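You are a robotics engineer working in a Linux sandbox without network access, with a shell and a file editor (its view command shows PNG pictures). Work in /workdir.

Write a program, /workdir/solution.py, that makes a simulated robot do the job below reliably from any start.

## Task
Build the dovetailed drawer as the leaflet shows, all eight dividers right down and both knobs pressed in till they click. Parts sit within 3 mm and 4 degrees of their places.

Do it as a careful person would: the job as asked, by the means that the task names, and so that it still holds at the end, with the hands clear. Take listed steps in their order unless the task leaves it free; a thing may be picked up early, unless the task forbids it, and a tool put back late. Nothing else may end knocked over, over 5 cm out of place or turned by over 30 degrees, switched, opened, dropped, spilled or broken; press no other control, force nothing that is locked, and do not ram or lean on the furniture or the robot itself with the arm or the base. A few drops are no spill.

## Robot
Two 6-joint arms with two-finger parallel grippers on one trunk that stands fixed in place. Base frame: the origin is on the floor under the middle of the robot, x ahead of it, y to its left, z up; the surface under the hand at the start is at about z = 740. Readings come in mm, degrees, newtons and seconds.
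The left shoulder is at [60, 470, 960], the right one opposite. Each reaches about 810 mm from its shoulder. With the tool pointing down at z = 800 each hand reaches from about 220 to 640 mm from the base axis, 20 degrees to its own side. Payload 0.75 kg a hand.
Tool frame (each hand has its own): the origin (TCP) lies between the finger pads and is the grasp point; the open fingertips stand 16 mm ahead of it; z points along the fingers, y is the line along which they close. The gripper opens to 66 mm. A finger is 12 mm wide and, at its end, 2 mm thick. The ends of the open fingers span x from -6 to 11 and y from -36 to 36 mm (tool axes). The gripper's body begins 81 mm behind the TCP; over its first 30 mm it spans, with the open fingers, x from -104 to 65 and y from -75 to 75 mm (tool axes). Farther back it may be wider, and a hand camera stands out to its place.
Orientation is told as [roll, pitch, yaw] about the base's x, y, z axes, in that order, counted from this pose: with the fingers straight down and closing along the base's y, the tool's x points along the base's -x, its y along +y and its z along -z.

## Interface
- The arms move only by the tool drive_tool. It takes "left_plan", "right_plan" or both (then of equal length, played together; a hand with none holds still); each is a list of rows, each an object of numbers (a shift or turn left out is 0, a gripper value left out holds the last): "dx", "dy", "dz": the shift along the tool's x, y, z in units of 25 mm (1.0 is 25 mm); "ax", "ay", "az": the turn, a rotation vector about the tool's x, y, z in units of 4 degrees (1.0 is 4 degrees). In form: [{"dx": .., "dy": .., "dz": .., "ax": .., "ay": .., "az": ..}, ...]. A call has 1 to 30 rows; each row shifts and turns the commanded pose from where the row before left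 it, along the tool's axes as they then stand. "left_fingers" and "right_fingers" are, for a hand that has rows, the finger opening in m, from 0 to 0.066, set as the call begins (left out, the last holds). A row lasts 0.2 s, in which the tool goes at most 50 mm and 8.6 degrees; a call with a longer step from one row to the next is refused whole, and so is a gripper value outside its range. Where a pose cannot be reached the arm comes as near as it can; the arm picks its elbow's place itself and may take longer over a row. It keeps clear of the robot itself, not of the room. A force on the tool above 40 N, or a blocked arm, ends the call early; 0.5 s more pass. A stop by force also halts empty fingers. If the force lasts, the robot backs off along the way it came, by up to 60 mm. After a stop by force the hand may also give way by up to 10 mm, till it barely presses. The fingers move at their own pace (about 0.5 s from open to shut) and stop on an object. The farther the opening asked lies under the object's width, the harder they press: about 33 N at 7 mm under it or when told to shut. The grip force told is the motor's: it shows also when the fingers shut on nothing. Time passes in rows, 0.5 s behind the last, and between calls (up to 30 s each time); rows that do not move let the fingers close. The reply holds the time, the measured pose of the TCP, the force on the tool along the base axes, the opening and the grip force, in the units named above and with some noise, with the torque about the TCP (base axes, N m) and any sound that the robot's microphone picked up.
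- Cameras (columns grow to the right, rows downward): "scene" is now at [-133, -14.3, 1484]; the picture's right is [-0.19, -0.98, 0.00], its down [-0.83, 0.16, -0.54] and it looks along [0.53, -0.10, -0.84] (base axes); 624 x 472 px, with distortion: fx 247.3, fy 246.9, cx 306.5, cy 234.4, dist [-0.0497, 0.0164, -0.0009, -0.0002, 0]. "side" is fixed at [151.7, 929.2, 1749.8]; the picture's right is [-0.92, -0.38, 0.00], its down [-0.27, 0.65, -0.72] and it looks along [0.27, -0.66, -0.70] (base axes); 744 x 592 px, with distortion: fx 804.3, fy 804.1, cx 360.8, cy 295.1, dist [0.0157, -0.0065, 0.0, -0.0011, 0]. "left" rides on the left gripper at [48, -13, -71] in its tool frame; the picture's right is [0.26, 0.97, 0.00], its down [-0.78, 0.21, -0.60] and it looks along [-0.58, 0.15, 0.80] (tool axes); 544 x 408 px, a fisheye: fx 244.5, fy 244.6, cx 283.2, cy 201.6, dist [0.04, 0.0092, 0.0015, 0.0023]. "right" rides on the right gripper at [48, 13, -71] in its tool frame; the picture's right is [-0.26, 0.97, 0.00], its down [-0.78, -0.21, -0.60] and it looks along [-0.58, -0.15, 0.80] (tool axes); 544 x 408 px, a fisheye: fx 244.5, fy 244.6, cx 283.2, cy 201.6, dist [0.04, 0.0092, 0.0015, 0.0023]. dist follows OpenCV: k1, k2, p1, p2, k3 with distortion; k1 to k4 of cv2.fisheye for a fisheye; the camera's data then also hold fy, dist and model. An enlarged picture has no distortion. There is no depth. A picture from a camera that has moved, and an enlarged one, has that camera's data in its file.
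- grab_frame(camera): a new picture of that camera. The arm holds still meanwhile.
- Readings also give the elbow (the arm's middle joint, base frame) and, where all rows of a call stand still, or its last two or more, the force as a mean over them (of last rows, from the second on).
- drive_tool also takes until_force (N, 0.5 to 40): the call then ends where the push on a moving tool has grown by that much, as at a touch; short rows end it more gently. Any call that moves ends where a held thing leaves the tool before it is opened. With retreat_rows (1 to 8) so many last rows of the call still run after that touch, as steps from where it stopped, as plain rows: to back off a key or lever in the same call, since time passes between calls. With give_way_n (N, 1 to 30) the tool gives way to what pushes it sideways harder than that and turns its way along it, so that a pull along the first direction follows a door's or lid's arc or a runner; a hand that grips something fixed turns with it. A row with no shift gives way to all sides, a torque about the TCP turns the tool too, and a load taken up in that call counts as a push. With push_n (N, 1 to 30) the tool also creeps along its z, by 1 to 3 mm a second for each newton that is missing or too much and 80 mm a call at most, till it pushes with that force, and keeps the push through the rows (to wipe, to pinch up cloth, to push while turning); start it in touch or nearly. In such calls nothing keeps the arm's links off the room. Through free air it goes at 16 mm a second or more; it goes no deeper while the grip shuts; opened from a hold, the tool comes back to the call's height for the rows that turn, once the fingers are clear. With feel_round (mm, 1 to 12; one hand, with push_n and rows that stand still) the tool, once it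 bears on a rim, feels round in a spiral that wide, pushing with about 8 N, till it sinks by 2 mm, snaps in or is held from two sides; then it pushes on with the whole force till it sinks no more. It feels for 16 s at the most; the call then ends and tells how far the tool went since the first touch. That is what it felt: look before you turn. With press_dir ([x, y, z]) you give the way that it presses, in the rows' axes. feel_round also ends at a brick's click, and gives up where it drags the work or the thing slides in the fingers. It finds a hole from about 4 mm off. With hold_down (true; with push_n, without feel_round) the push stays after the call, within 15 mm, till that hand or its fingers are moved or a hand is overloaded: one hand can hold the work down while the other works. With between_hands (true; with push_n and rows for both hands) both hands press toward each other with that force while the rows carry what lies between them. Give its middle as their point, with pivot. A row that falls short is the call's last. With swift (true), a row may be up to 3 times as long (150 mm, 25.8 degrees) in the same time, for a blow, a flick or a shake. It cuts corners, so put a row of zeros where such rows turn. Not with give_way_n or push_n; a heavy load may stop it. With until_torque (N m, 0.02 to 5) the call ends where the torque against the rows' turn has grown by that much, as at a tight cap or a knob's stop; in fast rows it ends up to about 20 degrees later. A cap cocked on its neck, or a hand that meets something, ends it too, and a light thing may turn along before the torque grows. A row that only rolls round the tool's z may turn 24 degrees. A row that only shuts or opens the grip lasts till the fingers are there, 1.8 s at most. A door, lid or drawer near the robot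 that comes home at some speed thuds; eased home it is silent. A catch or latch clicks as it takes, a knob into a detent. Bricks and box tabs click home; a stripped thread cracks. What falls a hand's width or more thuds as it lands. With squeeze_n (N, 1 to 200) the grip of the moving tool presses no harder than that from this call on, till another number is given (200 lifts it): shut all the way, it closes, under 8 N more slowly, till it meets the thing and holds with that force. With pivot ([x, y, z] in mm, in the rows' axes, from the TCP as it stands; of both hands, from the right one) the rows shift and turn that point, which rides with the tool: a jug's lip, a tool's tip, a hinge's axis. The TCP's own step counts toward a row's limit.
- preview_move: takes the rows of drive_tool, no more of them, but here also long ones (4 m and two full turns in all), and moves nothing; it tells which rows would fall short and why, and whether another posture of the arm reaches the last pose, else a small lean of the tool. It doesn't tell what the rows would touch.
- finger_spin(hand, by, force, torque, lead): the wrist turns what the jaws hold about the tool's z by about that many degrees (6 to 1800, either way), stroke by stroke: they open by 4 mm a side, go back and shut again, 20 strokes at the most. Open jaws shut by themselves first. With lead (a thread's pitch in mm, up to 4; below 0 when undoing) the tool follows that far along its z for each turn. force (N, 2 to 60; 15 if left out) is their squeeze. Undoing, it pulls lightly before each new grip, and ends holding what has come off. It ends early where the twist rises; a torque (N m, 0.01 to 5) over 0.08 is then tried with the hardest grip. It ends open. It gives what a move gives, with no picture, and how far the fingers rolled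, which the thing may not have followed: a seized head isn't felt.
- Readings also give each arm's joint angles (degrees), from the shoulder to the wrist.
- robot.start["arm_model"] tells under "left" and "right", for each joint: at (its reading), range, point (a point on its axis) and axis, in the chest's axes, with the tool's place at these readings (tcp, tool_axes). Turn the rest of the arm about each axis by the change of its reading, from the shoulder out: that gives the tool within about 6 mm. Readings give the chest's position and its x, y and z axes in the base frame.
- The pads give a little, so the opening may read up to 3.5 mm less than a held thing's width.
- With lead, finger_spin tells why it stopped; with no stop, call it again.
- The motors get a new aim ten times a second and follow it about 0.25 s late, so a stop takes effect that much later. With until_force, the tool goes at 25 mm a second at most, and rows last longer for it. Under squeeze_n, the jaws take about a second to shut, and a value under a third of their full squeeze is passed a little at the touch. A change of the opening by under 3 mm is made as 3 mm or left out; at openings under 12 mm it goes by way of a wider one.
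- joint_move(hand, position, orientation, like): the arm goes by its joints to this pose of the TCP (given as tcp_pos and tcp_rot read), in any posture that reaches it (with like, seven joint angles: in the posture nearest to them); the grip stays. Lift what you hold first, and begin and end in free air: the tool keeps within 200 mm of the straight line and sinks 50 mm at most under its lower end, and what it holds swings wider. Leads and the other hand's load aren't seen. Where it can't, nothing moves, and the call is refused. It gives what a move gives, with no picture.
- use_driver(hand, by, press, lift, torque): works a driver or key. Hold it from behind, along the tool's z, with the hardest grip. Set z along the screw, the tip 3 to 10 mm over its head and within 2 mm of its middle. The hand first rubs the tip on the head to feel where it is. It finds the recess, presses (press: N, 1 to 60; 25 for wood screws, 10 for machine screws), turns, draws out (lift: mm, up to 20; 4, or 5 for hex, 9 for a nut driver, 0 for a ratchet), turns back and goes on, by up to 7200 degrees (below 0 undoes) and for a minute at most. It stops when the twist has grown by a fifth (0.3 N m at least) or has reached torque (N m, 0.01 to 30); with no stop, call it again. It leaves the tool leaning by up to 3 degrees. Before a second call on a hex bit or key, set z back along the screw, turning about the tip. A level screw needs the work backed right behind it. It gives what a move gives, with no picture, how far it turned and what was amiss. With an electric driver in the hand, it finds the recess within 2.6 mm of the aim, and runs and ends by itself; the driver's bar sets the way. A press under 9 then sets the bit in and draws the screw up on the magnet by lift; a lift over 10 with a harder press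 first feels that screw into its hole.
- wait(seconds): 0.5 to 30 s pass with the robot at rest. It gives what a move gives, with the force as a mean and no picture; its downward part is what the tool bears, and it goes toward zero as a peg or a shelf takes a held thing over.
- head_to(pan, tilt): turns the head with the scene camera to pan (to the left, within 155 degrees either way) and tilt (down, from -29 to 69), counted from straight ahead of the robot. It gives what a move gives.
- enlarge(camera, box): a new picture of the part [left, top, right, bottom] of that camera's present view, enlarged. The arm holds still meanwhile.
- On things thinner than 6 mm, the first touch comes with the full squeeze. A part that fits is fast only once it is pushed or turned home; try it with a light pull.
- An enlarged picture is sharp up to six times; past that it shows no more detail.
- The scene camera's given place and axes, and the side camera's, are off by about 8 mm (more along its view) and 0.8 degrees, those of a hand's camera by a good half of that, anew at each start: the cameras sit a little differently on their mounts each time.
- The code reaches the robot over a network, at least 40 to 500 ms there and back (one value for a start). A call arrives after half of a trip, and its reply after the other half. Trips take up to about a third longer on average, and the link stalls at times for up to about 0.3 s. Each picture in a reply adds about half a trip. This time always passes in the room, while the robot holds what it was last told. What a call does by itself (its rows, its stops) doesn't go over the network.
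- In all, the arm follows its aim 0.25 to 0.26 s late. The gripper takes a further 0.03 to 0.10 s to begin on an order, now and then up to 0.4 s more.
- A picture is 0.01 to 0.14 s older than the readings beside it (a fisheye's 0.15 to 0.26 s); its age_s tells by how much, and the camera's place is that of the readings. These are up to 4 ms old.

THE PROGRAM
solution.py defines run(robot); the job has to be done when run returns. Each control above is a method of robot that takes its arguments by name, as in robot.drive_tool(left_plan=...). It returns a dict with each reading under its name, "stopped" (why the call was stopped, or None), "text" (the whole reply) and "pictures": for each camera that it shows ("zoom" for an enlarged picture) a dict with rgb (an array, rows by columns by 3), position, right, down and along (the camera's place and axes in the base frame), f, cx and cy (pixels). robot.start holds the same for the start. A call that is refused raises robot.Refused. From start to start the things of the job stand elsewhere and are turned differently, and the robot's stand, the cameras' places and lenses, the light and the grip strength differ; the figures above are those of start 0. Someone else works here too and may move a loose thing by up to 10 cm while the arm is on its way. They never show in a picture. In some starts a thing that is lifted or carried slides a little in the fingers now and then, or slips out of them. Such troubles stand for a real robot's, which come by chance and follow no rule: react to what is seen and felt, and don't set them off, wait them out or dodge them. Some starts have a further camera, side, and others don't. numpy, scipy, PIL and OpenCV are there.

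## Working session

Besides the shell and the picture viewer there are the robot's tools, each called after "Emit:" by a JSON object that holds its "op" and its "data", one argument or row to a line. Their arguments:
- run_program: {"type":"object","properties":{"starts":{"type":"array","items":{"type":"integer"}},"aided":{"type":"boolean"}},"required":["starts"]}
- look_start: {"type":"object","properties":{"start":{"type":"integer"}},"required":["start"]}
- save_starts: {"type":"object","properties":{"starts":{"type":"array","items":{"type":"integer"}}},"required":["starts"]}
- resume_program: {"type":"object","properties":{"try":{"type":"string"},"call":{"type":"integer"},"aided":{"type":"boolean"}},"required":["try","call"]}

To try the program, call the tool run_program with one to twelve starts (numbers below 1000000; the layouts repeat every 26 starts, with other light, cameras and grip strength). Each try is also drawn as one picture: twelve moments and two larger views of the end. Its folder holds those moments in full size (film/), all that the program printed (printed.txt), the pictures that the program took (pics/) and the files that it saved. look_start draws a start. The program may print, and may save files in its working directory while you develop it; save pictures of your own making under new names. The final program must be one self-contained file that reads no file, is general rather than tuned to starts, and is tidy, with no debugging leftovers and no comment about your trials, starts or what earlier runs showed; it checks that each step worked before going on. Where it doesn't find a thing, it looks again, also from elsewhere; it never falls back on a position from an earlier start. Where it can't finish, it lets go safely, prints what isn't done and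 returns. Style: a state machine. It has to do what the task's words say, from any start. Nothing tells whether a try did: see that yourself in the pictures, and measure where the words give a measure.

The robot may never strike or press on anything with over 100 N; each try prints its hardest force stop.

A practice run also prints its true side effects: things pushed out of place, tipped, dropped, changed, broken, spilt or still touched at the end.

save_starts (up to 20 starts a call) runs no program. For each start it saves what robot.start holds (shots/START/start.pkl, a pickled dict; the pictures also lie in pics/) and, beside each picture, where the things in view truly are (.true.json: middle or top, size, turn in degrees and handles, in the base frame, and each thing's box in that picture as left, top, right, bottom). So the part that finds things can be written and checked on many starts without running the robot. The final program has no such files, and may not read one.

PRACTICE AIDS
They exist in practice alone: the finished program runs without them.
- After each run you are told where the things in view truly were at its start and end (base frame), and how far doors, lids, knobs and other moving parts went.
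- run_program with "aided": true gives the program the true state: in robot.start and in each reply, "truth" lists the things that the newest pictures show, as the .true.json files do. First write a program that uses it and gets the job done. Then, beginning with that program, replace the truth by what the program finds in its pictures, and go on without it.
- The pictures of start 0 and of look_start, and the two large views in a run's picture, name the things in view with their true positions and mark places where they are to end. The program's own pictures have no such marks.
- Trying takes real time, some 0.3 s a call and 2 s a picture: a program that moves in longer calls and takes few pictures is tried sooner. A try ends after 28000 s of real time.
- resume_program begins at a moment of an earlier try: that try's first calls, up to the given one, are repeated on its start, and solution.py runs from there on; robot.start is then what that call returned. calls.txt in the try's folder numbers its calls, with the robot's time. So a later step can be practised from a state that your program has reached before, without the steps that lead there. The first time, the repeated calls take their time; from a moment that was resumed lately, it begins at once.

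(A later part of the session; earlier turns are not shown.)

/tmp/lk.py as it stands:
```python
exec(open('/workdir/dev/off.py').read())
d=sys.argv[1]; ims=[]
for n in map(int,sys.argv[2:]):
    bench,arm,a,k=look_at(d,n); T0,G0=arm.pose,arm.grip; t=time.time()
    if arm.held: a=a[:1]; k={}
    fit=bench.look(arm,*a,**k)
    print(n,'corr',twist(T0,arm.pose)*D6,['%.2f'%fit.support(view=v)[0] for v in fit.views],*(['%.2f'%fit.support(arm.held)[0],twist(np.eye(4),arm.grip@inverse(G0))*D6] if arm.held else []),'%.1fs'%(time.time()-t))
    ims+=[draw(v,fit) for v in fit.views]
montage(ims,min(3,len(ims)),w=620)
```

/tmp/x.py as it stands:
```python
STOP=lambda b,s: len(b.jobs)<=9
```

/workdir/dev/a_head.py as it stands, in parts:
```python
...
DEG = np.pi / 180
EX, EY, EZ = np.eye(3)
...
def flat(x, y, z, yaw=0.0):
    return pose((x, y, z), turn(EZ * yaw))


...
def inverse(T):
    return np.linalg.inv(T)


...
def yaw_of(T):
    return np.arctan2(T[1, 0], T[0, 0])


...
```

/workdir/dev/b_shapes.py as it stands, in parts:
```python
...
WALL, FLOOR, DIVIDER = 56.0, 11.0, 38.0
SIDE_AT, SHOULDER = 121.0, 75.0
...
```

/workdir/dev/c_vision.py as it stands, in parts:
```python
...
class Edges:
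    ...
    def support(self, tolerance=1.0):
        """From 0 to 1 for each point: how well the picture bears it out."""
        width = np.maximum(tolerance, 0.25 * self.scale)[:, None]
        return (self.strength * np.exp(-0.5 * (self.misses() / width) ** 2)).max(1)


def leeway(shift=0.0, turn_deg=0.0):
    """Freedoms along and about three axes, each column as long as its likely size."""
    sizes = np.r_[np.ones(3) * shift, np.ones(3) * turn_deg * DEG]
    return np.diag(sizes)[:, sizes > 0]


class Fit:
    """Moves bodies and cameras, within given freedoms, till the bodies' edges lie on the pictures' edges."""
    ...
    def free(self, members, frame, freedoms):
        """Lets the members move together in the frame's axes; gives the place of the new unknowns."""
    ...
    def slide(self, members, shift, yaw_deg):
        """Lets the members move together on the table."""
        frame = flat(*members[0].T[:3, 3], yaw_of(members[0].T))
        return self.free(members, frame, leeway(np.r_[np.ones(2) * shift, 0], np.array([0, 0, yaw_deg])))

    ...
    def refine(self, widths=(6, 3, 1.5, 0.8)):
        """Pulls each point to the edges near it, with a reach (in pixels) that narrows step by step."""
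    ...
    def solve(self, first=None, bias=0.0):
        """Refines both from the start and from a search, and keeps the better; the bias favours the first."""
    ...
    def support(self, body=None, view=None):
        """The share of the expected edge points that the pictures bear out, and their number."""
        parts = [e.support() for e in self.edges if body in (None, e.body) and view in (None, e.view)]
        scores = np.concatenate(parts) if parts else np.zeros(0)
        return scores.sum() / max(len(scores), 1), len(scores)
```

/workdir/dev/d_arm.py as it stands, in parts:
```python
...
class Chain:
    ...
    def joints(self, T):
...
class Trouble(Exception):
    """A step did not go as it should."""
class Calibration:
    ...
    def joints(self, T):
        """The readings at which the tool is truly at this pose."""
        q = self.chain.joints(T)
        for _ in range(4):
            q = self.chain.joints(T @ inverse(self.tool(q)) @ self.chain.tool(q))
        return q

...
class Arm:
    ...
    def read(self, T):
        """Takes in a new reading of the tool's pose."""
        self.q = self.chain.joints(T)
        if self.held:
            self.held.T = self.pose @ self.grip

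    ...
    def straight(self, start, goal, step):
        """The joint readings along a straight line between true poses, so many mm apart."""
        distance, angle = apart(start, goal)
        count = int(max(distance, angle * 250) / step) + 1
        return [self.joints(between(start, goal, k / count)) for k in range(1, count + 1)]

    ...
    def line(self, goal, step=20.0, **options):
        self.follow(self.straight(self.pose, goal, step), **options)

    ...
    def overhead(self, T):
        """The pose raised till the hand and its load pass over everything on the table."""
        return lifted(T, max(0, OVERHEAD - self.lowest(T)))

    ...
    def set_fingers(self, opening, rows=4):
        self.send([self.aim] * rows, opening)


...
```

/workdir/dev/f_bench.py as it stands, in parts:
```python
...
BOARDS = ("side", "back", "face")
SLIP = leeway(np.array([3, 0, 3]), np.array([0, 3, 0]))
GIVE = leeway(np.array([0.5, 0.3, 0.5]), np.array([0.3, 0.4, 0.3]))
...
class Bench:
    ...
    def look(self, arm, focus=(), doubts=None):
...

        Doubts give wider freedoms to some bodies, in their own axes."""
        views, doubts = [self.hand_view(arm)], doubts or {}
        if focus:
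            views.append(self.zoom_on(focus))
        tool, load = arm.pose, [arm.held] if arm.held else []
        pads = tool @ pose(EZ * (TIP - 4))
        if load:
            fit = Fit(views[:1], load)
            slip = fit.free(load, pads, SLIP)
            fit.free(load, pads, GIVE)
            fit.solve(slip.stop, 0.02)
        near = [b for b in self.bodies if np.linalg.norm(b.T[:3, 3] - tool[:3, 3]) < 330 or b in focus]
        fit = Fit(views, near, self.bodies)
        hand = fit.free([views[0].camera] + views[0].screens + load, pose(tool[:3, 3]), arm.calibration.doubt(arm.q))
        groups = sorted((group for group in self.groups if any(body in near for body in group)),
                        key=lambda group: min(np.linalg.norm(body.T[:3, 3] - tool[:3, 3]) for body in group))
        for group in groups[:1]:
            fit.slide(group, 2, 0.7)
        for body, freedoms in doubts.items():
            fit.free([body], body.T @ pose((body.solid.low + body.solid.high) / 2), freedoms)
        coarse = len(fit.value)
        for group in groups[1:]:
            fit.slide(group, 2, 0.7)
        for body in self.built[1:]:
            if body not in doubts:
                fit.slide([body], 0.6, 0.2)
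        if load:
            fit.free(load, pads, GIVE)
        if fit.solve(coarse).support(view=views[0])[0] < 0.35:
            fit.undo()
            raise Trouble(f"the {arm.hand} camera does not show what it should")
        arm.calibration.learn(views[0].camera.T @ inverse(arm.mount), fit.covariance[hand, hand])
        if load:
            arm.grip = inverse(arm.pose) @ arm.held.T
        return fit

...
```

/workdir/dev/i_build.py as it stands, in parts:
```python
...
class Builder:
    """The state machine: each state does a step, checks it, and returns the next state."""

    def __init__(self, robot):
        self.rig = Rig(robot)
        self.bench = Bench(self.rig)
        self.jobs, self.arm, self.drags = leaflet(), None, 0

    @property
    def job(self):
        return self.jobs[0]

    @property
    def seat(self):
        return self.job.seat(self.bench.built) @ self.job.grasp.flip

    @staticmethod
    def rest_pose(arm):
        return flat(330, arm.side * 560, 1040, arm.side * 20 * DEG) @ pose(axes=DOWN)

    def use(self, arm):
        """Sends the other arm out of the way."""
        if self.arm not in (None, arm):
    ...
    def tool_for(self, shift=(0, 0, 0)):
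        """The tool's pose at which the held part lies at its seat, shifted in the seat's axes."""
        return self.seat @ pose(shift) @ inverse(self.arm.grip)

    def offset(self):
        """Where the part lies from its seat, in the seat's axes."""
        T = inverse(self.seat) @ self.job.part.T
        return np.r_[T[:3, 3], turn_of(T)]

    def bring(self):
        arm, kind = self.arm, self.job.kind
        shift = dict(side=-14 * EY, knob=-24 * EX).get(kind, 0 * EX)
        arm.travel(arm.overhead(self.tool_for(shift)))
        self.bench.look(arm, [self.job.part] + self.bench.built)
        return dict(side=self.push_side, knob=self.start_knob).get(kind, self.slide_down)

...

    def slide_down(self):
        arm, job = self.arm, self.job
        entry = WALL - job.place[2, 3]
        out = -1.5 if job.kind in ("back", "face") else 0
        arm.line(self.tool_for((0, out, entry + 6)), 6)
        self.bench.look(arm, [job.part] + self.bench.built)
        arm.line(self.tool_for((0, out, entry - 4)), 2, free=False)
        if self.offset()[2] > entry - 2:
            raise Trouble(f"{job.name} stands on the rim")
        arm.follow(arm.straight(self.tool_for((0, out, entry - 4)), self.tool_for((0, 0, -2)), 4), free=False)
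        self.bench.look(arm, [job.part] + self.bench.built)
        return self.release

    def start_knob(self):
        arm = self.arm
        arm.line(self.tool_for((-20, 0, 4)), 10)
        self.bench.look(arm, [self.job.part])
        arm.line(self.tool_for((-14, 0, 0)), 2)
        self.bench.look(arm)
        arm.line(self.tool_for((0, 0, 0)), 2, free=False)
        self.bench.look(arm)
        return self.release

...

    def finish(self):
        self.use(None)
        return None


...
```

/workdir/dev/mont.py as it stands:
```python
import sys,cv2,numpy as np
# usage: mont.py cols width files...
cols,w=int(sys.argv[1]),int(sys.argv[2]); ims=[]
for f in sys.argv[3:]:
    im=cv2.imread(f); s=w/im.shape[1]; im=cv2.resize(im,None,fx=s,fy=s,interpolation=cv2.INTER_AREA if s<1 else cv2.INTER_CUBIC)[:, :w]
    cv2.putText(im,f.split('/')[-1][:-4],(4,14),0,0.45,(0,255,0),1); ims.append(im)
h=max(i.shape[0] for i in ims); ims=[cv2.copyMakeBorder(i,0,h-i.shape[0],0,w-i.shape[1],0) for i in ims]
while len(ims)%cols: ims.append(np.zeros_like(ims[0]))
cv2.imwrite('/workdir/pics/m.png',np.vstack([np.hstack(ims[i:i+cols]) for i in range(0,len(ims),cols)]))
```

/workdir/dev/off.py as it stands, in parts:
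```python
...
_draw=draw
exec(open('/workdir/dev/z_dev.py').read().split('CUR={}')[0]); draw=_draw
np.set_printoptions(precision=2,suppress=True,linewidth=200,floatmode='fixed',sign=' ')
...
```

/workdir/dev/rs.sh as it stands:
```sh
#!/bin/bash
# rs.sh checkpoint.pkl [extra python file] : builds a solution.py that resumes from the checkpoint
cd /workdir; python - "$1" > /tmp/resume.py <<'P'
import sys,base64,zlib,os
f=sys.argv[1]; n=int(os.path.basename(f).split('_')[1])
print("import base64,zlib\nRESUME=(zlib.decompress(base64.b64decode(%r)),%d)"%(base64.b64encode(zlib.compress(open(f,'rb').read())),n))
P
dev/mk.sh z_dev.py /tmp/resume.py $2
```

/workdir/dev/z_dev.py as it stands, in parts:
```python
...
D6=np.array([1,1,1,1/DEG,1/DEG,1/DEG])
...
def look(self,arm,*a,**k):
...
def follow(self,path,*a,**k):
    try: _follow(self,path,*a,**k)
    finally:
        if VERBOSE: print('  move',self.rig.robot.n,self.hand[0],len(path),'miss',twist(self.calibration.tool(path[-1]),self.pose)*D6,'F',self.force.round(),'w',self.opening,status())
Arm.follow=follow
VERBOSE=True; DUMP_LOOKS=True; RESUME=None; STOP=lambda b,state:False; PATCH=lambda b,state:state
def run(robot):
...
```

View /workdir/pics/m.png

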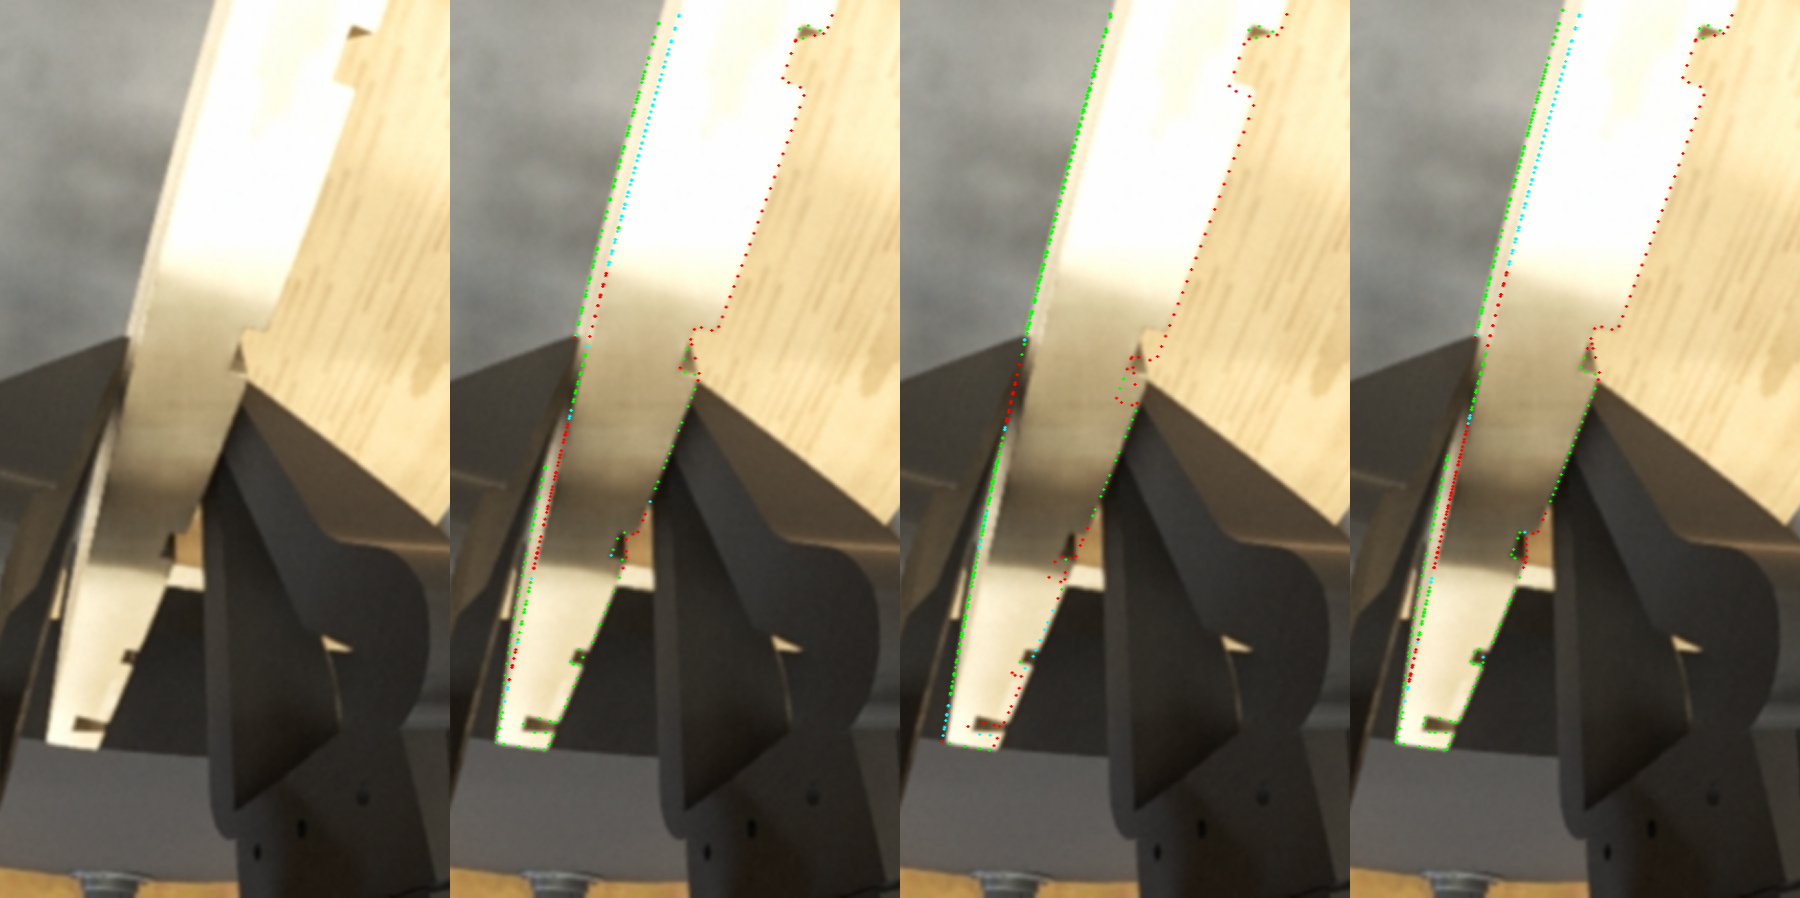

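```bash
cd /workdir; python - <<'E'
s=open('dev/f_bench.py').read()
s=s.replace('''            fit = Fit(views[:1], load)
            slip = fit.free(load, pads, SLIP)
            fit.free(load, pads, GIVE)
            fit.solve(slip.stop, 0.02)
''','''            fit = Fit(views[:1], load, self.bodies)
            fit.free(load, pads, SLIP)
            fit.solve(bias=0.02)
''')
s=s.replace('''        for body in self.built[1:]:
            if body not in doubts:
                fit.slide([body], 0.6, 0.2)
        if load:
            fit.free(load, pads, GIVE)
        if fit.solve(coarse).support(view=views[0])[0] < 0.35:
''','''        fit.solve(coarse)
        for body in self.built[1:]:
            fit.slide([body], 0.6, 0.2)
        if load:
            fit.free(load, pads, GIVE)
        if fit.refine((1.2, 0.8)).support(view=views[0])[0] < 0.35:
''')
open('dev/f_bench.py','w').write(s)
s=open('dev/c_vision.py').read()
s=s.replace('''        frame = flat(*members[0].T[:3, 3], yaw_of(members[0].T))
''','''        T = self.home.get(members[0], members[0].T)
        frame = flat(*T[:3, 3], yaw_of(T))
''')
open('dev/c_vision.py','w').write(s)
E
python /tmp/lk.py runs/018_start0 37 40 63 65 88 91;python /tmp/lk.py runs/019_start0 88 91 94;  dev/rs.sh runs/018_start0/ck_0079_choose.pkl /tmp/x.py
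```

```text
37 corr [-0.22 -1.12 -0.32 -0.29 -0.14 -0.18] ['0.79'] 0.80 [ 0.93 -0.16 -1.10 -0.40 -0.40 -0.00] 0.4s
40 corr [-2.32 -3.46 -4.40 -4.81  0.44 -0.88] ['0.82', '0.75'] 0.76 [-0.06  0.02  0.42 -0.03  0.06 -0.22] 0.6s
63 corr [-0.28  0.09  0.42 -0.08  0.00 -0.05] ['0.69'] 0.65 [ 0.10 -0.07 -0.11  0.27 -0.23  0.04] 0.4s
65 corr [-0.60  1.73  0.63 -0.78 -1.50  0.10] ['0.66', '0.69'] 0.68 [ 0.05 -0.10 -0.10  0.03 -0.17  0.11] 0.5s
88 corr [-0.32 -0.02  0.23  0.06 -0.09 -0.01] ['0.77'] 0.77 [-0.46  0.26 -0.76  0.31 -0.37 -0.32] 0.3s
91 corr [-0.04  0.29 -0.32  0.12  0.24 -0.02] ['0.68', '0.82'] 0.71 [ 0.08 -0.07  0.11 -0.06 -0.11  0.07] 0.6s
88 corr [-0.26  0.00  0.47  0.09 -0.05 -0.03] ['0.75'] 0.73 [ 0.18  0.23 -0.35  0.26 -0.10  0.00] 0.3s
91 corr [ 0.16  0.16 -0.24  0.18  0.31 -0.08] ['0.67', '0.81'] 0.69 [ 0.09 -0.07  0.13 -0.07 -0.14  0.03] 0.6s
94 corr [-0.44  1.20 -0.42 -0.01  0.01  0.01] ['0.63', '0.83'] 0.67 [-0.08 -0.04 -0.12 -0.03  0.12 -0.01] 0.6s
1636 ../solution.py
```

Emit:
{"op": "resume_program", "data": {
  "try": "018_start0",
  "call": 79
}}

```text
start 0: the program ran to its end; ended at 193 s after 18 calls; force stops 0; side effects: drawer back is still touched; picture: runs/020_start0/film.png
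truly, at the start (base frame, mm): oak drawer bottom middle [594.0, -27.0, 745.0], turned -17.0 degrees; dovetailed side middle [572.0, 128.0, 768.0], turned -108.0 degrees; dovetailed side middle [576.0, -176.0, 768.0], turned 85.0 degrees; ash back board middle [518.0, 373.0, 768.0], turned -25.0 degrees; walnut face board middle [606.0, -478.0, 768.0], turned -169.0 degrees; long divider middle [526.0, 263.0, 767.0], turned 0.0 degrees; long divider middle [526.0, 228.0, 767.0], turned 0.0 degrees; long divider middle [525.0, 193.0, 767.0], turned 0.0 degrees; short divider middle [563.0, -266.0, 767.0], turned -2.0 degrees; short divider middle [562.0, -301.0, 767.0], turned -2.0 degrees; short divider middle [561.0, -336.0, 767.0], turned -2.0 degrees; short divider middle [560.0, -371.0, 767.0], turned -2.0 degrees; short divider middle [559.0, -406.0, 767.0], turned -2.0 degrees; turned knob middle [714.0, -283.0, 760.0], turned -72.0 degrees; turned knob middle [732.0, -340.0, 760.0], turned -72.0 degrees; wide grooved holder middle [561.0, -336.0, 749.0], turned -92.0 degrees
truly, at the end (base frame, mm): oak drawer bottom middle [374.0, -17.0, 745.0], turned -1.0 degrees; dovetailed side middle [254.0, -15.0, 768.0], turned -1.0 degrees; dovetailed side middle [498.0, -21.0, 768.0], turned 179.0 degrees; ash back board middle [378.0, 65.0, 821.0], turned 179.0 degrees; walnut face board middle [606.0, -478.0, 768.0], turned -169.0 degrees; long divider middle [526.0, 263.0, 767.0], turned 0.0 degrees; long divider middle [526.0, 228.0, 767.0], turned 0.0 degrees; long divider middle [525.0, 193.0, 767.0], turned 0.0 degrees; short divider middle [563.0, -266.0, 767.0], turned -2.0 degrees; short divider middle [562.0, -301.0, 767.0], turned -2.0 degrees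; short divider middle [561.0, -336.0, 767.0], turned -2.0 degrees; short divider middle [560.0, -371.0, 767.0], turned -2.0 degrees; short divider middle [559.0, -406.0, 767.0], turned -2.0 degrees; turned knob middle [714.0, -283.0, 760.0], turned -72.0 degrees; turned knob middle [732.0, -340.0, 760.0], turned -72.0 degrees; narrow grooved holder middle [526.0, 228.0, 749.0], turned -90.0 degrees
[79] choose the back t=156 real=0
[79] reach the back t=156 real=1
  grasp left tilt 0 at 20 open 38/38 cost 0.4
  move 81 l 33 miss [-0.3 -0.4  0.0  0.2  0.1 -0.2] F [-15.0   3.0   0.0] w 38.4 
  look 81 corr [ 2.2 -0.1 -0.0 -0.5 -0.1 -0.1] sup 0.80 0.74 part 0.89/858  3s
[83] take the back t=166 real=8
  move 84 l 2 miss [ 1.9 -1.6  2.3  0.0 -0.4  0.3] F [ 4.0 -1.0  4.0] w 38.4 
  look 84 corr [-0.6 -0.2  0.2  0.3 -0.1 -0.1] sup 0.80 part 0.88/383  1s
  move 86 l 6 miss [ 0.9  0.1  1.0 -0.0 -0.0 -0.3] F [ 4.0 -1.0  5.0] w 38.4 
  move 88 l 7 miss [-1.7  0.4 -3.6 -0.0  0.2  0.1] F [-2.0 -0.0 -9.0] w 15.7  off [-130.5 -312.7   76.8   -0.1   -0.1  156.5]
  look 88 corr [-0.1 -0.1 -0.1  0.1 -0.0 -0.1] sup 0.75 part 0.74/401 grip [ 0.2  0.3  0.0  0.3 -0.2 -0.2]  off [-130.4 -312.6   76.6    0.1   -0.4  156.7] 2s
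[89] bring the back t=176 real=16
  move 91 l 36 miss [ 0.8  1.1 -0.8 -0.2  0.2  0.1] F [-9.0 13.0 -2.0] w 15.7  off [-0.6 -1.0 79.1  0.2 -0.2  0.1]
  look 91 corr [ 0.3  0.2 -0.2  0.2  0.3 -0.1] sup 0.65 0.81 part 0.68/552 grip [ 0.0 -0.1  0.2 -0.0 -0.1  0.1]  off [-0.3 -1.5 78.6  0.0 -0.6 -0.1] 3s
[93] slide_down the back t=186 real=25
  move 94 l 3 miss [-1.0  0.5 -1.3  0.2  0.5 -0.1] F [ 2.0 -2.0  2.0] w 15.7  off [ 1.4 -2.0 60.5 -0.1 -0.5 -0.1]
  look 94 corr [-0.6  1.0 -0.4 -0.1 -0.1 -0.0] sup 0.61 0.83 part 0.65/554 grip [-0.0 -0.1 -0.1 -0.1  0.1 -0.0]  off [ 2.0 -3.0 60.3 -0.0 -0.3 -0.1] 3s
  move 97 l 5 miss [ 0.8 -1.9  2.2 -0.3 -0.4  0.2] F [-7.0  9.0  0.0] w 15.7  off [-1.2  0.6 54.4  0.3  0.4  0.2]
Traceback (most recent call last):
  File "solution.py", line 1630, in run
    try: state=b.step(state) if hasattr(b,'step') else state()
                                                       ~~~~~^^
  File "solution.py", line 1518, in slide_down
    raise Trouble(f"{job.name} stands on the rim")
<run_path>.Trouble: the back stands on the rim

END real 31 [('side', array([ 2.3, -1.1,  0.9, -0.2, -0.2,  0.1])), ('side', array([ 0.4, -0.5,  0.2, -0.3, -0.1, -0.1]))]
```

```bash
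cd /workdir; python - <<'E'
s=open('dev/i_build.py').read()
s=s.replace('''        shift = dict(side=-14 * EY, knob=-24 * EX).get(kind, 0 * EX)
''','''        shift = dict(side=-20 * EY, knob=-30 * EX).get(kind, -10 * self.onward)
''')
s=s.replace('''    def bring(self):''','''    @property
    def onward(self):
        """The way across the seat in which the part is to come: boards from outside, dividers from the arm's side."""
        seat = self.seat
        return EY if self.job.kind in BOARDS else EY * np.sign((seat[:3, 3] - self.arm.chain.shoulder) @ seat[:3, 1])

    def bring(self):''')
a=s.index("    def slide_down"); b=s.index("    def start_knob")
s=s[:a]+'''    def slide_down(self):
        arm, job, onward = self.arm, self.job, self.onward
        entry = WALL - job.place[2, 3]
        arm.line(self.tool_for(EZ * (entry + 7) - 6 * onward), 6)
        self.bench.look(arm, [job.part] + self.bench.built)
        arm.line(self.tool_for(EZ * (entry + 3) - 3 * onward), 2)
        arm.line(self.tool_for(EZ * (entry - 6) - 1 * onward), 2, free=False)
        if self.offset()[2] > entry - 2:
            raise Trouble(f"{job.name} stands on the rim")
        arm.follow(arm.straight(self.tool_for(EZ * (entry - 6) - onward), self.tool_for(-2 * EZ + onward), 4), free=False)
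        self.bench.look(arm, [job.part] + self.bench.built)
        return self.release

'''+s[b:]
open('dev/i_build.py','w').write(s)
s=open('dev/z_dev.py').read()
s=s.replace("""    finally:
""","""    finally:
        with open('moves.txt','a') as f: f.write(repr((self.rig.robot.n,self.hand,k.get('free',True),self.held.kind if self.held else '',[np.round(v/DEG,3).tolist() for v in (q0,path[-1],self.q,self.chain.joints(self.aim),self.heading*DEG)]))+'\\n')
""").replace("    try: _follow","    q0=self.q\n    try: _follow")
open('dev/z_dev.py','w').write(s)
E
dev/rs.sh runs/018_start0/ck_0079_choose.pkl /tmp/x.py
```

```text
1644 ../solution.py
```

Emit:
{"op": "resume_program", "data": {
  "try": "018_start0",
  "call": 79
}}

```text
start 0: the program ran to its end; ended at 301 s after 77 calls; force stops 0; side effects: none; picture: runs/021_start0/film.png
truly, at the start (base frame, mm): oak drawer bottom middle [594.0, -27.0, 745.0], turned -17.0 degrees; dovetailed side middle [572.0, 128.0, 768.0], turned -108.0 degrees; dovetailed side middle [576.0, -176.0, 768.0], turned 85.0 degrees; ash back board middle [518.0, 373.0, 768.0], turned -25.0 degrees; walnut face board middle [606.0, -478.0, 768.0], turned -169.0 degrees; long divider middle [526.0, 263.0, 767.0], turned 0.0 degrees; long divider middle [526.0, 228.0, 767.0], turned 0.0 degrees; long divider middle [525.0, 193.0, 767.0], turned 0.0 degrees; short divider middle [563.0, -266.0, 767.0], turned -2.0 degrees; short divider middle [562.0, -301.0, 767.0], turned -2.0 degrees; short divider middle [561.0, -336.0, 767.0], turned -2.0 degrees; short divider middle [560.0, -371.0, 767.0], turned -2.0 degrees; short divider middle [559.0, -406.0, 767.0], turned -2.0 degrees; turned knob middle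 [714.0, -283.0, 760.0], turned -72.0 degrees; turned knob middle [732.0, -340.0, 760.0], turned -72.0 degrees; wide grooved holder middle [561.0, -336.0, 749.0], turned -92.0 degrees
truly, at the end (base frame, mm): oak drawer bottom middle [376.0, -13.0, 745.0], turned 1.0 degrees; dovetailed side middle [255.0, -15.0, 768.0], turned 0.0 degrees; dovetailed side middle [497.0, -12.0, 768.0], turned -180.0 degrees; ash back board middle [376.0, 70.0, 768.0], turned -179.0 degrees; walnut face board middle [377.0, -98.0, 768.0], turned 1.0 degrees; long divider middle [526.0, 263.0, 767.0], turned 0.0 degrees; long divider middle [526.0, 228.0, 767.0], turned 0.0 degrees; long divider middle [525.0, 193.0, 767.0], turned 0.0 degrees; short divider middle [563.0, -266.0, 767.0], turned -2.0 degrees; short divider middle [562.0, -301.0, 767.0], turned -2.0 degrees; short divider middle [561.0, -336.0, 767.0], turned -2.0 degrees; short divider middle [560.0, -371.0, 767.0], turned -2.0 degrees; short divider middle [559.0, -406.0, 767.0], turned -2.0 degrees; turned knob middle [420.0, -136.0, 752.0], turned 16.0 degrees; turned knob middle [732.0, -340.0, 760.0], turned -72.0 degrees; wide grooved holder middle [561.0, -336.0, 749.0], turned -92.0 degrees
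  2s
[132] choose knob 1 t=258 real=88
[132] reach knob 1 t=258 real=88
  grasp right tilt 30 at -19 open 46/46 cost 3.7
  move 134 r 37 miss [-0.0  0.3  1.7  0.1  0.1  0.4] F [-22.0  -5.0   0.0] w 45.4 
  look 134 corr [-0.5 -0.2  1.9 -0.4  0.1  0.1] sup 0.66 0.75 part 0.66/144  2s
[136] take knob 1 t=270 real=94
  move 137 r 5 miss [-0.6  2.2  0.9 -0.0  0.0 -0.0] F [ 3.0  1.0  4.0] w 45.4 
  look 137 corr [-0.2  0.3  0.1 -0.2  0.2  0.0] sup 0.69 part 0.77/90  1s
  move 139 r 4 miss [-0.4  0.8  1.8 -0.1 -0.0 -0.1] F [ 6.0  1.0  4.0] w 45.4 
  move 141 r 6 miss [ 0.3 -1.5 -1.8 -0.3 -0.1  0.0] F [ 4.0  1.0 -6.0] w 22.4  off [-158.4 -293.6   61.4   -0.5   -0.0  -70.9]
  look 141 corr [ 0.1  0.3  0.9 -0.1 -0.1 -0.0] sup 0.67 part 0.65/91 grip [-0.4 -0.1  0.8  0.0  0.7  0.0]  off [-158.0 -294.3   61.5   -0.3    0.5  -70.9] 1s
[142] bring knob 1 t=280 real=101
  move 143 r 19 miss [ 0.7 -1.4 -0.2 -0.3 -0.2  0.1] F [-11.0  -5.0   1.0] w 22.4  off [-31.4  -0.7  62.7  -0.2   0.3   0.1]
  look 143 corr [ 1.0  1.5 -0.6 -0.4  0.3  0.0] sup 0.64 0.71 part 0.67/162 grip [ 0.2 -0.2 -0.0  0.1 -0.6  0.1]  off [-30.3  -1.1  62.1   0.0   0.1  -0.1] 3s
[145] start_knob knob 1 t=285 real=107
  move 146 r 6 miss [ 1.0  0.0 -0.2  0.2 -0.1 -0.1] F [-9.0 -5.0  5.0] w 22.4  off [-19.9  -1.1   3.9  -0.1  -0.2  -0.1]
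  look 146 corr [ 0.3  0.1 -0.5  0.2 -0.0  0.2] sup 0.63 0.79 part 0.71/158 grip [ 0.0  0.0  0.1  0.0 -0.4  0.1]  off [-19.6  -0.7   3.5  -0.1  -0.8  -0.0] 2s
  move 149 r 4 miss [ 0.2  0.8  0.0 -0.1 -0.4  0.1] F [-9.0 -6.0  4.0] w 22.4  off [-13.2  -0.3  -0.0  -0.4   0.1   0.1]
  look 149 corr [-0.2 -0.1  0.3  0.1 -0.0  0.0] sup 0.64 part 0.79/90 grip [ 0.2  0.1 -0.3  0.0  0.2  0.0]  off [-14.0   1.1   0.4  -0.4   0.2  -0.1] 1s
  move 151 r 7 miss [ 2.3 -2.9  0.1 -0.1 -0.3 -0.2] F [-11.0  -8.0   3.0] w 22.4  off [-2.9 -2.6  0.0 -0.3  0.1 -0.2]
  look 151 corr [-0.6 -0.3  1.8 -0.0  0.2 -0.0] sup 0.66 part 0.82/91 grip [ 0.6  0.0 -0.2  0.0 -2.0  0.0]  off [-10.6   2.2   2.6  -0.2  -1.8  -3.8] 1s
[152] release knob 1 t=295 real=118
  move 154 r 6 miss [ 1.1 -0.6 -0.2 -0.2  0.0 -0.5] F [-2.0 -1.0 -7.0] w 46.4 
  look 154 corr [-0.2  0.1  1.9  0.1  0.8 -0.5] sup 0.63 0.72 part 0.10/143  2s
END real 123 [('side', array([ 1.3, -0.4,  0.9, -0.2, -0.2, -0.5])), ('side', array([ 1.2,  0.4,  0.2, -0.3, -0.1, -0.6])), ('back', array([ 3.1, -1.2,  1.4, -1.8,  2.5,  0.0])), ('face', array([ 0.1, -0.4,  1.6, -0.4,  2.5, -0.4])), ('knob', array([-2.3, -7.4,  1.8,  2.1, -0.0, -4.0]))]
```

```bash
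cd /workdir; head -42 runs/021_start0/printed.txt | cut -c1-190; python dev/mont.py 2 900 runs/021_start0/L_01{04,30,46,54}.jpg 2>&1 | tail -1; ls runs/021_start0/*.jpg | tr '\n' ' ' | sed 's/runs.021_start0.//g'
```

```text
[79] choose the back t=156 real=0
[79] reach the back t=156 real=1
  grasp left tilt 0 at 20 open 38/38 cost 0.4
  move 81 l 33 miss [-0.3 -0.4  0.0  0.2  0.1 -0.2] F [-15.0   3.0   0.0] w 38.4 
  look 81 corr [ 2.2 -0.1 -0.0 -0.5 -0.1 -0.1] sup 0.80 0.74 part 0.89/858  3s
[83] take the back t=166 real=7
  move 84 l 2 miss [ 2.4 -1.4  2.0  0.0 -0.4  0.1] F [ 4.0 -1.0  4.0] w 38.4 
  look 84 corr [-0.5 -0.2  0.2  0.3 -0.1 -0.0] sup 0.80 part 0.88/382  1s
  move 86 l 6 miss [ 0.3  0.6  0.7  0.0 -0.0  0.1] F [ 1.0 -1.0  5.0] w 38.4 
  move 88 l 7 miss [-0.9  0.2 -3.6 -0.1  0.4  0.0] F [-2.0  1.0 -8.0] w 15.7  off [-130.5 -312.7   76.7   -0.4   -0.2  156.9]
  look 88 corr [-0.2 -0.2  0.3  0.0 -0.1 -0.0] sup 0.75 part 0.74/400 grip [-0.4  0.2 -0.0  0.3 -0.2  0.0]  off [-130.8 -312.4   76.9   -0.2   -0.5  156.8] 2s
[89] bring the back t=176 real=15
  move 91 l 36 miss [-0.2  0.7 -0.6  0.1  0.2  0.2] F [-7.0 10.0 -0.0] w 15.7  off [  0.4 -10.8  79.3  -0.1  -0.2   0.2]
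  look 91 corr [ 0.2  0.1 -0.2  0.1  0.3  0.0] sup 0.65 0.81 part 0.67/550 grip [ 0.1 -0.1  0.3 -0.0 -0.2  0.1]  off [  0.7 -11.0  78.7  -0.2  -0.7   0.0] 3s
[93] slide_down the back t=186 real=23
  move 94 l 3 miss [-0.1 -0.1 -0.8 -0.1  0.4  0.0] F [ 1.0 -2.0  3.0] w 15.7  off [ 0.4 -5.8 62.1  0.2 -0.4  0.0]
  look 94 corr [-0.2  1.1 -0.4  0.0 -0.1 -0.0] sup 0.61 0.82 part 0.65/550 grip [-0.1 -0.1 -0.2 -0.1  0.1 -0.0]  off [ 0.7 -6.9 61.9  0.2 -0.3 -0.0] 2s
  move 97 l 3 miss [ 0.9  0.0 -0.1 -0.2  0.0  0.0] F [-9.0 11.0 -1.0] w 15.7  off [-0.9 -2.9 58.9  0.2  0.0  0.0]
  move 98 l 5 miss [ 0.5 -1.2  1.7 -0.2 -0.1  0.1] F [-5.0  8.0  1.0] w 15.7  off [-0.6  0.3 51.7  0.2  0.1  0.1]
  move 99 l 14 miss [ 3.0 -2.0 16.4 -0.6 -0.7 -0.0] F [-4.0  6.0 21.0] w 15.7  off [-3.7  3.3 14.7  0.6  0.8 -0.0]
  look 99 corr [-0.2  1.0 -0.4 -0.1 -0.1 -0.0] sup 0.71 0.74 part 0.72/537 grip [ 0.5  0.1 -0.3  0.5 -2.2  0.2]  off [ 0.9 -0.6 13.8  0.2 -1.4 -0.1] 3s
[101] release the back t=198 real=36
  move 103 l 6 miss [ 0.2 -0.9  1.6 -0.2 -0.1 -0.3] F [-1.0  1.0 -7.0] w 37.8 
  look 103 corr [-0.1  0.9 -0.0 -0.1 -0.1  0.1] sup 0.71 0.70 part 0.71/536  2s
[105] choose the face t=203 real=41
[105] reach the face t=203 real=41
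  grasp right tilt 0 at 20 open 40/40 cost 0.4
  move 107 l 45 miss [-0.4 -1.0 -0.4  0.1  0.1  0.1] F [-8.0 -4.0 -6.0] w 37.8 
  move 108 r 18 miss [ 0.8  0.4  2.3 -0.2 -0.4 -0.0] F [-18.0   1.0  -0.0] w 40.3 
  look 108 corr [ 4.4  1.6  0.4 -0.2  0.5  0.0] sup 0.79 0.72 part 0.75/872  3s
[110] take the face t=220 real=51
  move 111 r 3 miss [ 0.4  0.1 -0.3  0.0  0.0 -0.0] F [ 4.0  1.0  5.0] w 40.3 
  look 111 corr [ 0.3 -0.0  0.1 -0.1  0.1  0.0] sup 0.76 part 0.72/461  1s
  move 113 r 6 miss [ 0.7  0.6  0.6  0.2 -0.0  0.3] F [ 4.0 -0.0  4.0] w 40.3 
  move 115 r 7 miss [-0.3 -0.0 -4.3  0.2  0.5 -0.1] F [-0.0 -0.0 -9.0] w 17.6  off [ 244.1 -366.2   75.7   -0.7    0.5 -166.9]
  look 115 corr [ 0.3  0.2  0.1 -0.1 -0.1  0.1] sup 0.80 part 0.76/325 grip [ 0.6 -0.3 -0.3 -0.1 -0.5  0.2]  off [ 244.4 -366.3   76.4    0.2    0.6 -167.0] 1s
[116] bring the face t=231 real=58
  move 118 r 38 miss [ 1.1 -1.1 -0.9 -0.3  0.2 -0.2] F [-11.0 -11.0  -2.0] w 17.6  off [  0.9 -11.3  79.1  -0.4   0.2  -0.2]
  look 118 corr [ 0.2 -0.7  0.4  0.1  0.6 -0.2] sup 0.67 0.73 part 0.77/551 grip [-0.1 -0.1 -0.0 -0.0  0.3 -0.0]  off [  0.8 -12.0  79.7  -0.4   0.5  -0.4] 3s
[120] slide_down the face t=241 real=68
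  move 121 r 3 miss [ 0.5 -1.0 -1.9 -0.1  0.3 -0.2] F [ 1.0  1.0  3.0] w 17.6  off [ 0.2 -7.0 61.2 -0.1  0.3 -0.2]
  look 121 corr [-0.6 -1.3 -0.3 -0.2  0.0 -0.0] sup 0.65 0.73 part 0.78/556 grip [-0.2 -0.0  0.1 -0.0 -0.0 -0.0]  off [-0.4 -8.5 60.8 -0.3  0.4 -0.2] 3s
AttributeError: 'NoneType' object has no attribute 'shape'
L_0081.jpg L_0084.jpg L_0088.jpg L_0091.jpg L_0094.jpg L_0099.jpg L_0103.jpg L_0108.jpg L_0111.jpg L_0115.jpg L_0118.jpg L_0121.jpg L_0126.jpg L_0130.jpg L_0134.jpg L_0137.jpg L_0141.jpg L_0143.jpg L_0146.jpg L_0149.jpg L_0151.jpg L_0154.jpg 
```

```bash
cd /workdir; sed -n 43,52p runs/021_start0/printed.txt | cut -c1-190; python dev/mont.py 2 950 runs/021_start0/L_0{099,103,126,130,146,154}.jpg
```

```text
  move 124 r 3 miss [ 0.3 -0.1  0.1  0.1  0.0 -0.2] F [-10.0 -11.0  -0.0] w 17.6  off [ 0.3 -3.0 59.1  0.1  0.0 -0.2]
  move 125 r 5 miss [ 1.3  1.0  1.3  0.3 -0.2 -0.0] F [-8.0 -8.0  1.0] w 17.6  off [ 1.4  0.2 51.3  0.3 -0.2 -0.0]
  move 126 r 14 miss [ 0.9 -0.1  4.0  0.3 -0.3  0.0] F [ 0.0 -0.0  9.0] w 17.6  off [ 1.2  1.2  2.0  0.3 -0.3  0.0]
  look 126 corr [-0.6 -0.8  0.0  0.0 -0.1  0.0] sup 0.64 0.70 part 0.71/529 grip [ 0.7 -0.1 -0.3 -0.5 -2.3 -0.0]  off [-1.4 -0.9  3.0 -0.2  2.0 -0.2] 3s
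[128] release the face t=253 real=83
  move 130 r 6 miss [ 1.6  0.3  1.3  0.0 -0.2 -0.1] F [-1.0 -2.0 -7.0] w 39.7 
  look 130 corr [ 0.0 -0.6  0.0 -0.1  0.1 -0.1] sup 0.61 0.71 part 0.71/706  2s
[132] choose knob 1 t=258 real=88
[132] reach knob 1 t=258 real=88
  grasp right tilt 30 at -19 open 46/46 cost 3.7
```

View /workdir/pics/m.png

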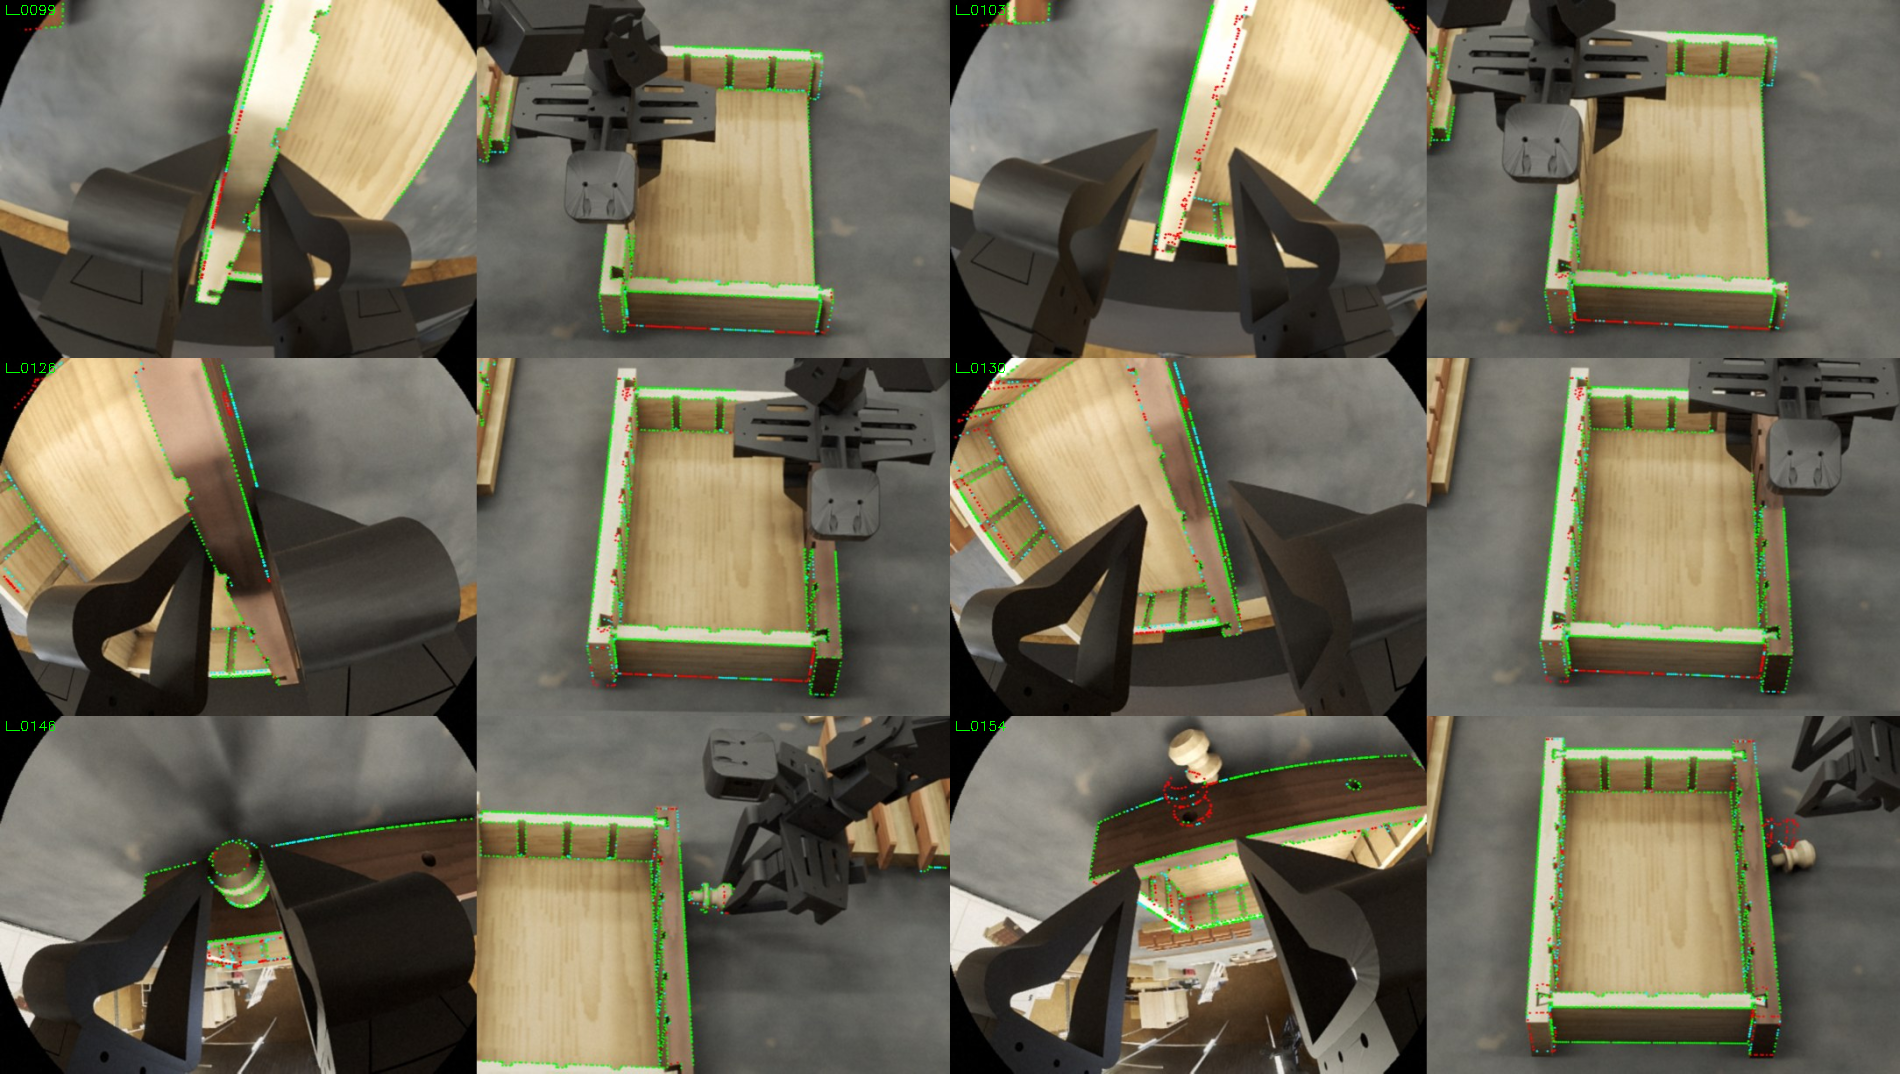

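```bash
cd /workdir; python - <<'E'
s=open('dev/i_build.py').read()
a=s.index("    def slide_down"); b=s.index("    def finish")
s=s[:a]+'''    def move(self, shift, step=2.0, **options):
        """Moves the held part to a place near its seat; gives where it has got to."""
        self.arm.line(self.tool_for(shift), step, **options)
        return self.offset()

    def look(self, head=True):
        self.bench.look(self.arm, [self.job.part] + self.bench.built if head else ())
        return self.offset()

    def slide_board(self):
        self.move((0, -7, WALL + 7), 6)
        self.look()
        self.move((0, -4, WALL + 3))
        if self.move((0, -2, WALL - 7), free=False)[2] > WALL - 2:
            raise Trouble(f"{self.job.name} stands on the rim")
        self.move((0, -2, FLOOR + 9), 4, free=False)
        self.look()
        gap = -SHOULDER - (inverse(self.seat) @ self.bench.bottom.T)[1, 3] - self.job.part.solid.high[1]
        print('gap',gap)
        out = min(0, -gap) - 2
        self.move((0, out, -2), 3, free=False)
        self.move((0, 1.5, -2), 1, free=False)
        self.look()
        return self.release

    def slide_down(self):
        arm, job, onward = self.arm, self.job, self.onward
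        entry = WALL - job.place[2, 3]
        self.move(EZ * (entry + 7) - 8 * onward, 6)
        self.look()
        return self.release

    def start_knob(self):
        self.move((-22, 0, 5), 10)
        self.look()
        self.move((-14, 0, 0))
        self.look()
        self.move((-12, 0, 0))
        self.move((-4, 0, 0), 1, free=False)
        self.look()
        self.move((0, 0, 0), 1, free=False)
        self.look()
        return self.release

    def release(self):
        arm, job = self.arm, self.job
        arm.set_fingers(job.grasp.release)
        arm.held, job.part.place = None, job.place @ job.grasp.flip
        self.bench.built.append(job.part)
        arm.line(arm.overhead(arm.pose), 10)
        return self.check

    def check(self):
        job = self.job
        job.part.T = self.seat
        doubt = leeway(np.array([5, 0.5, 0.5]), 1) if job.kind == "knob" else leeway(np.array([1, 1, 3]), np.array([0, 1.5, 0.4]))
        self.bench.look(self.arm, self.bench.built, {job.part: doubt})
        print('checked',self.offset()*D6)
        if job.kind != "knob":
            job.part.T = flat(*job.part.T[:2, 3], self.seat[2, 3], yaw_of(job.part.T))
        self.jobs.pop(0)
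        return self.choose

'''+s[b:]
s=s.replace("return dict(side=self.push_side, knob=self.start_knob).get(kind, self.slide_down)","return dict(side=self.push_side, back=self.slide_board, face=self.slide_board, knob=self.start_knob).get(kind, self.slide_down)")
s=s.replace("""        gap = -SHOULDER - (inverse(self.seat) @ self.bench.bottom.T)[1, 3] - self.job.part.solid.high[1]
        print('gap',gap)
        out = min(0, -gap) - 2
""","""        gap = (inverse(self.seat) @ self.bench.bottom.T)[1, 3] - SHOULDER - self.job.part.solid.high[1]
        print('gap',gap)
        out = min(0, gap) - 2
""")
open('dev/i_build.py','w').write(s)
E
dev/rs.sh runs/018_start0/ck_0079_choose.pkl /tmp/x.py
cat > dev/pr.sh <<'E'
#!/bin/bash
# pr.sh [from to] : print the newest run's log
d=$(ls -d /workdir/runs/* | tail -1); echo $d; sed -n "${1:-1},${2:-200}p" $d/printed.txt | cut -c1-200
E
chmod +x dev/pr.sh
```

```text
1674 ../solution.py
```

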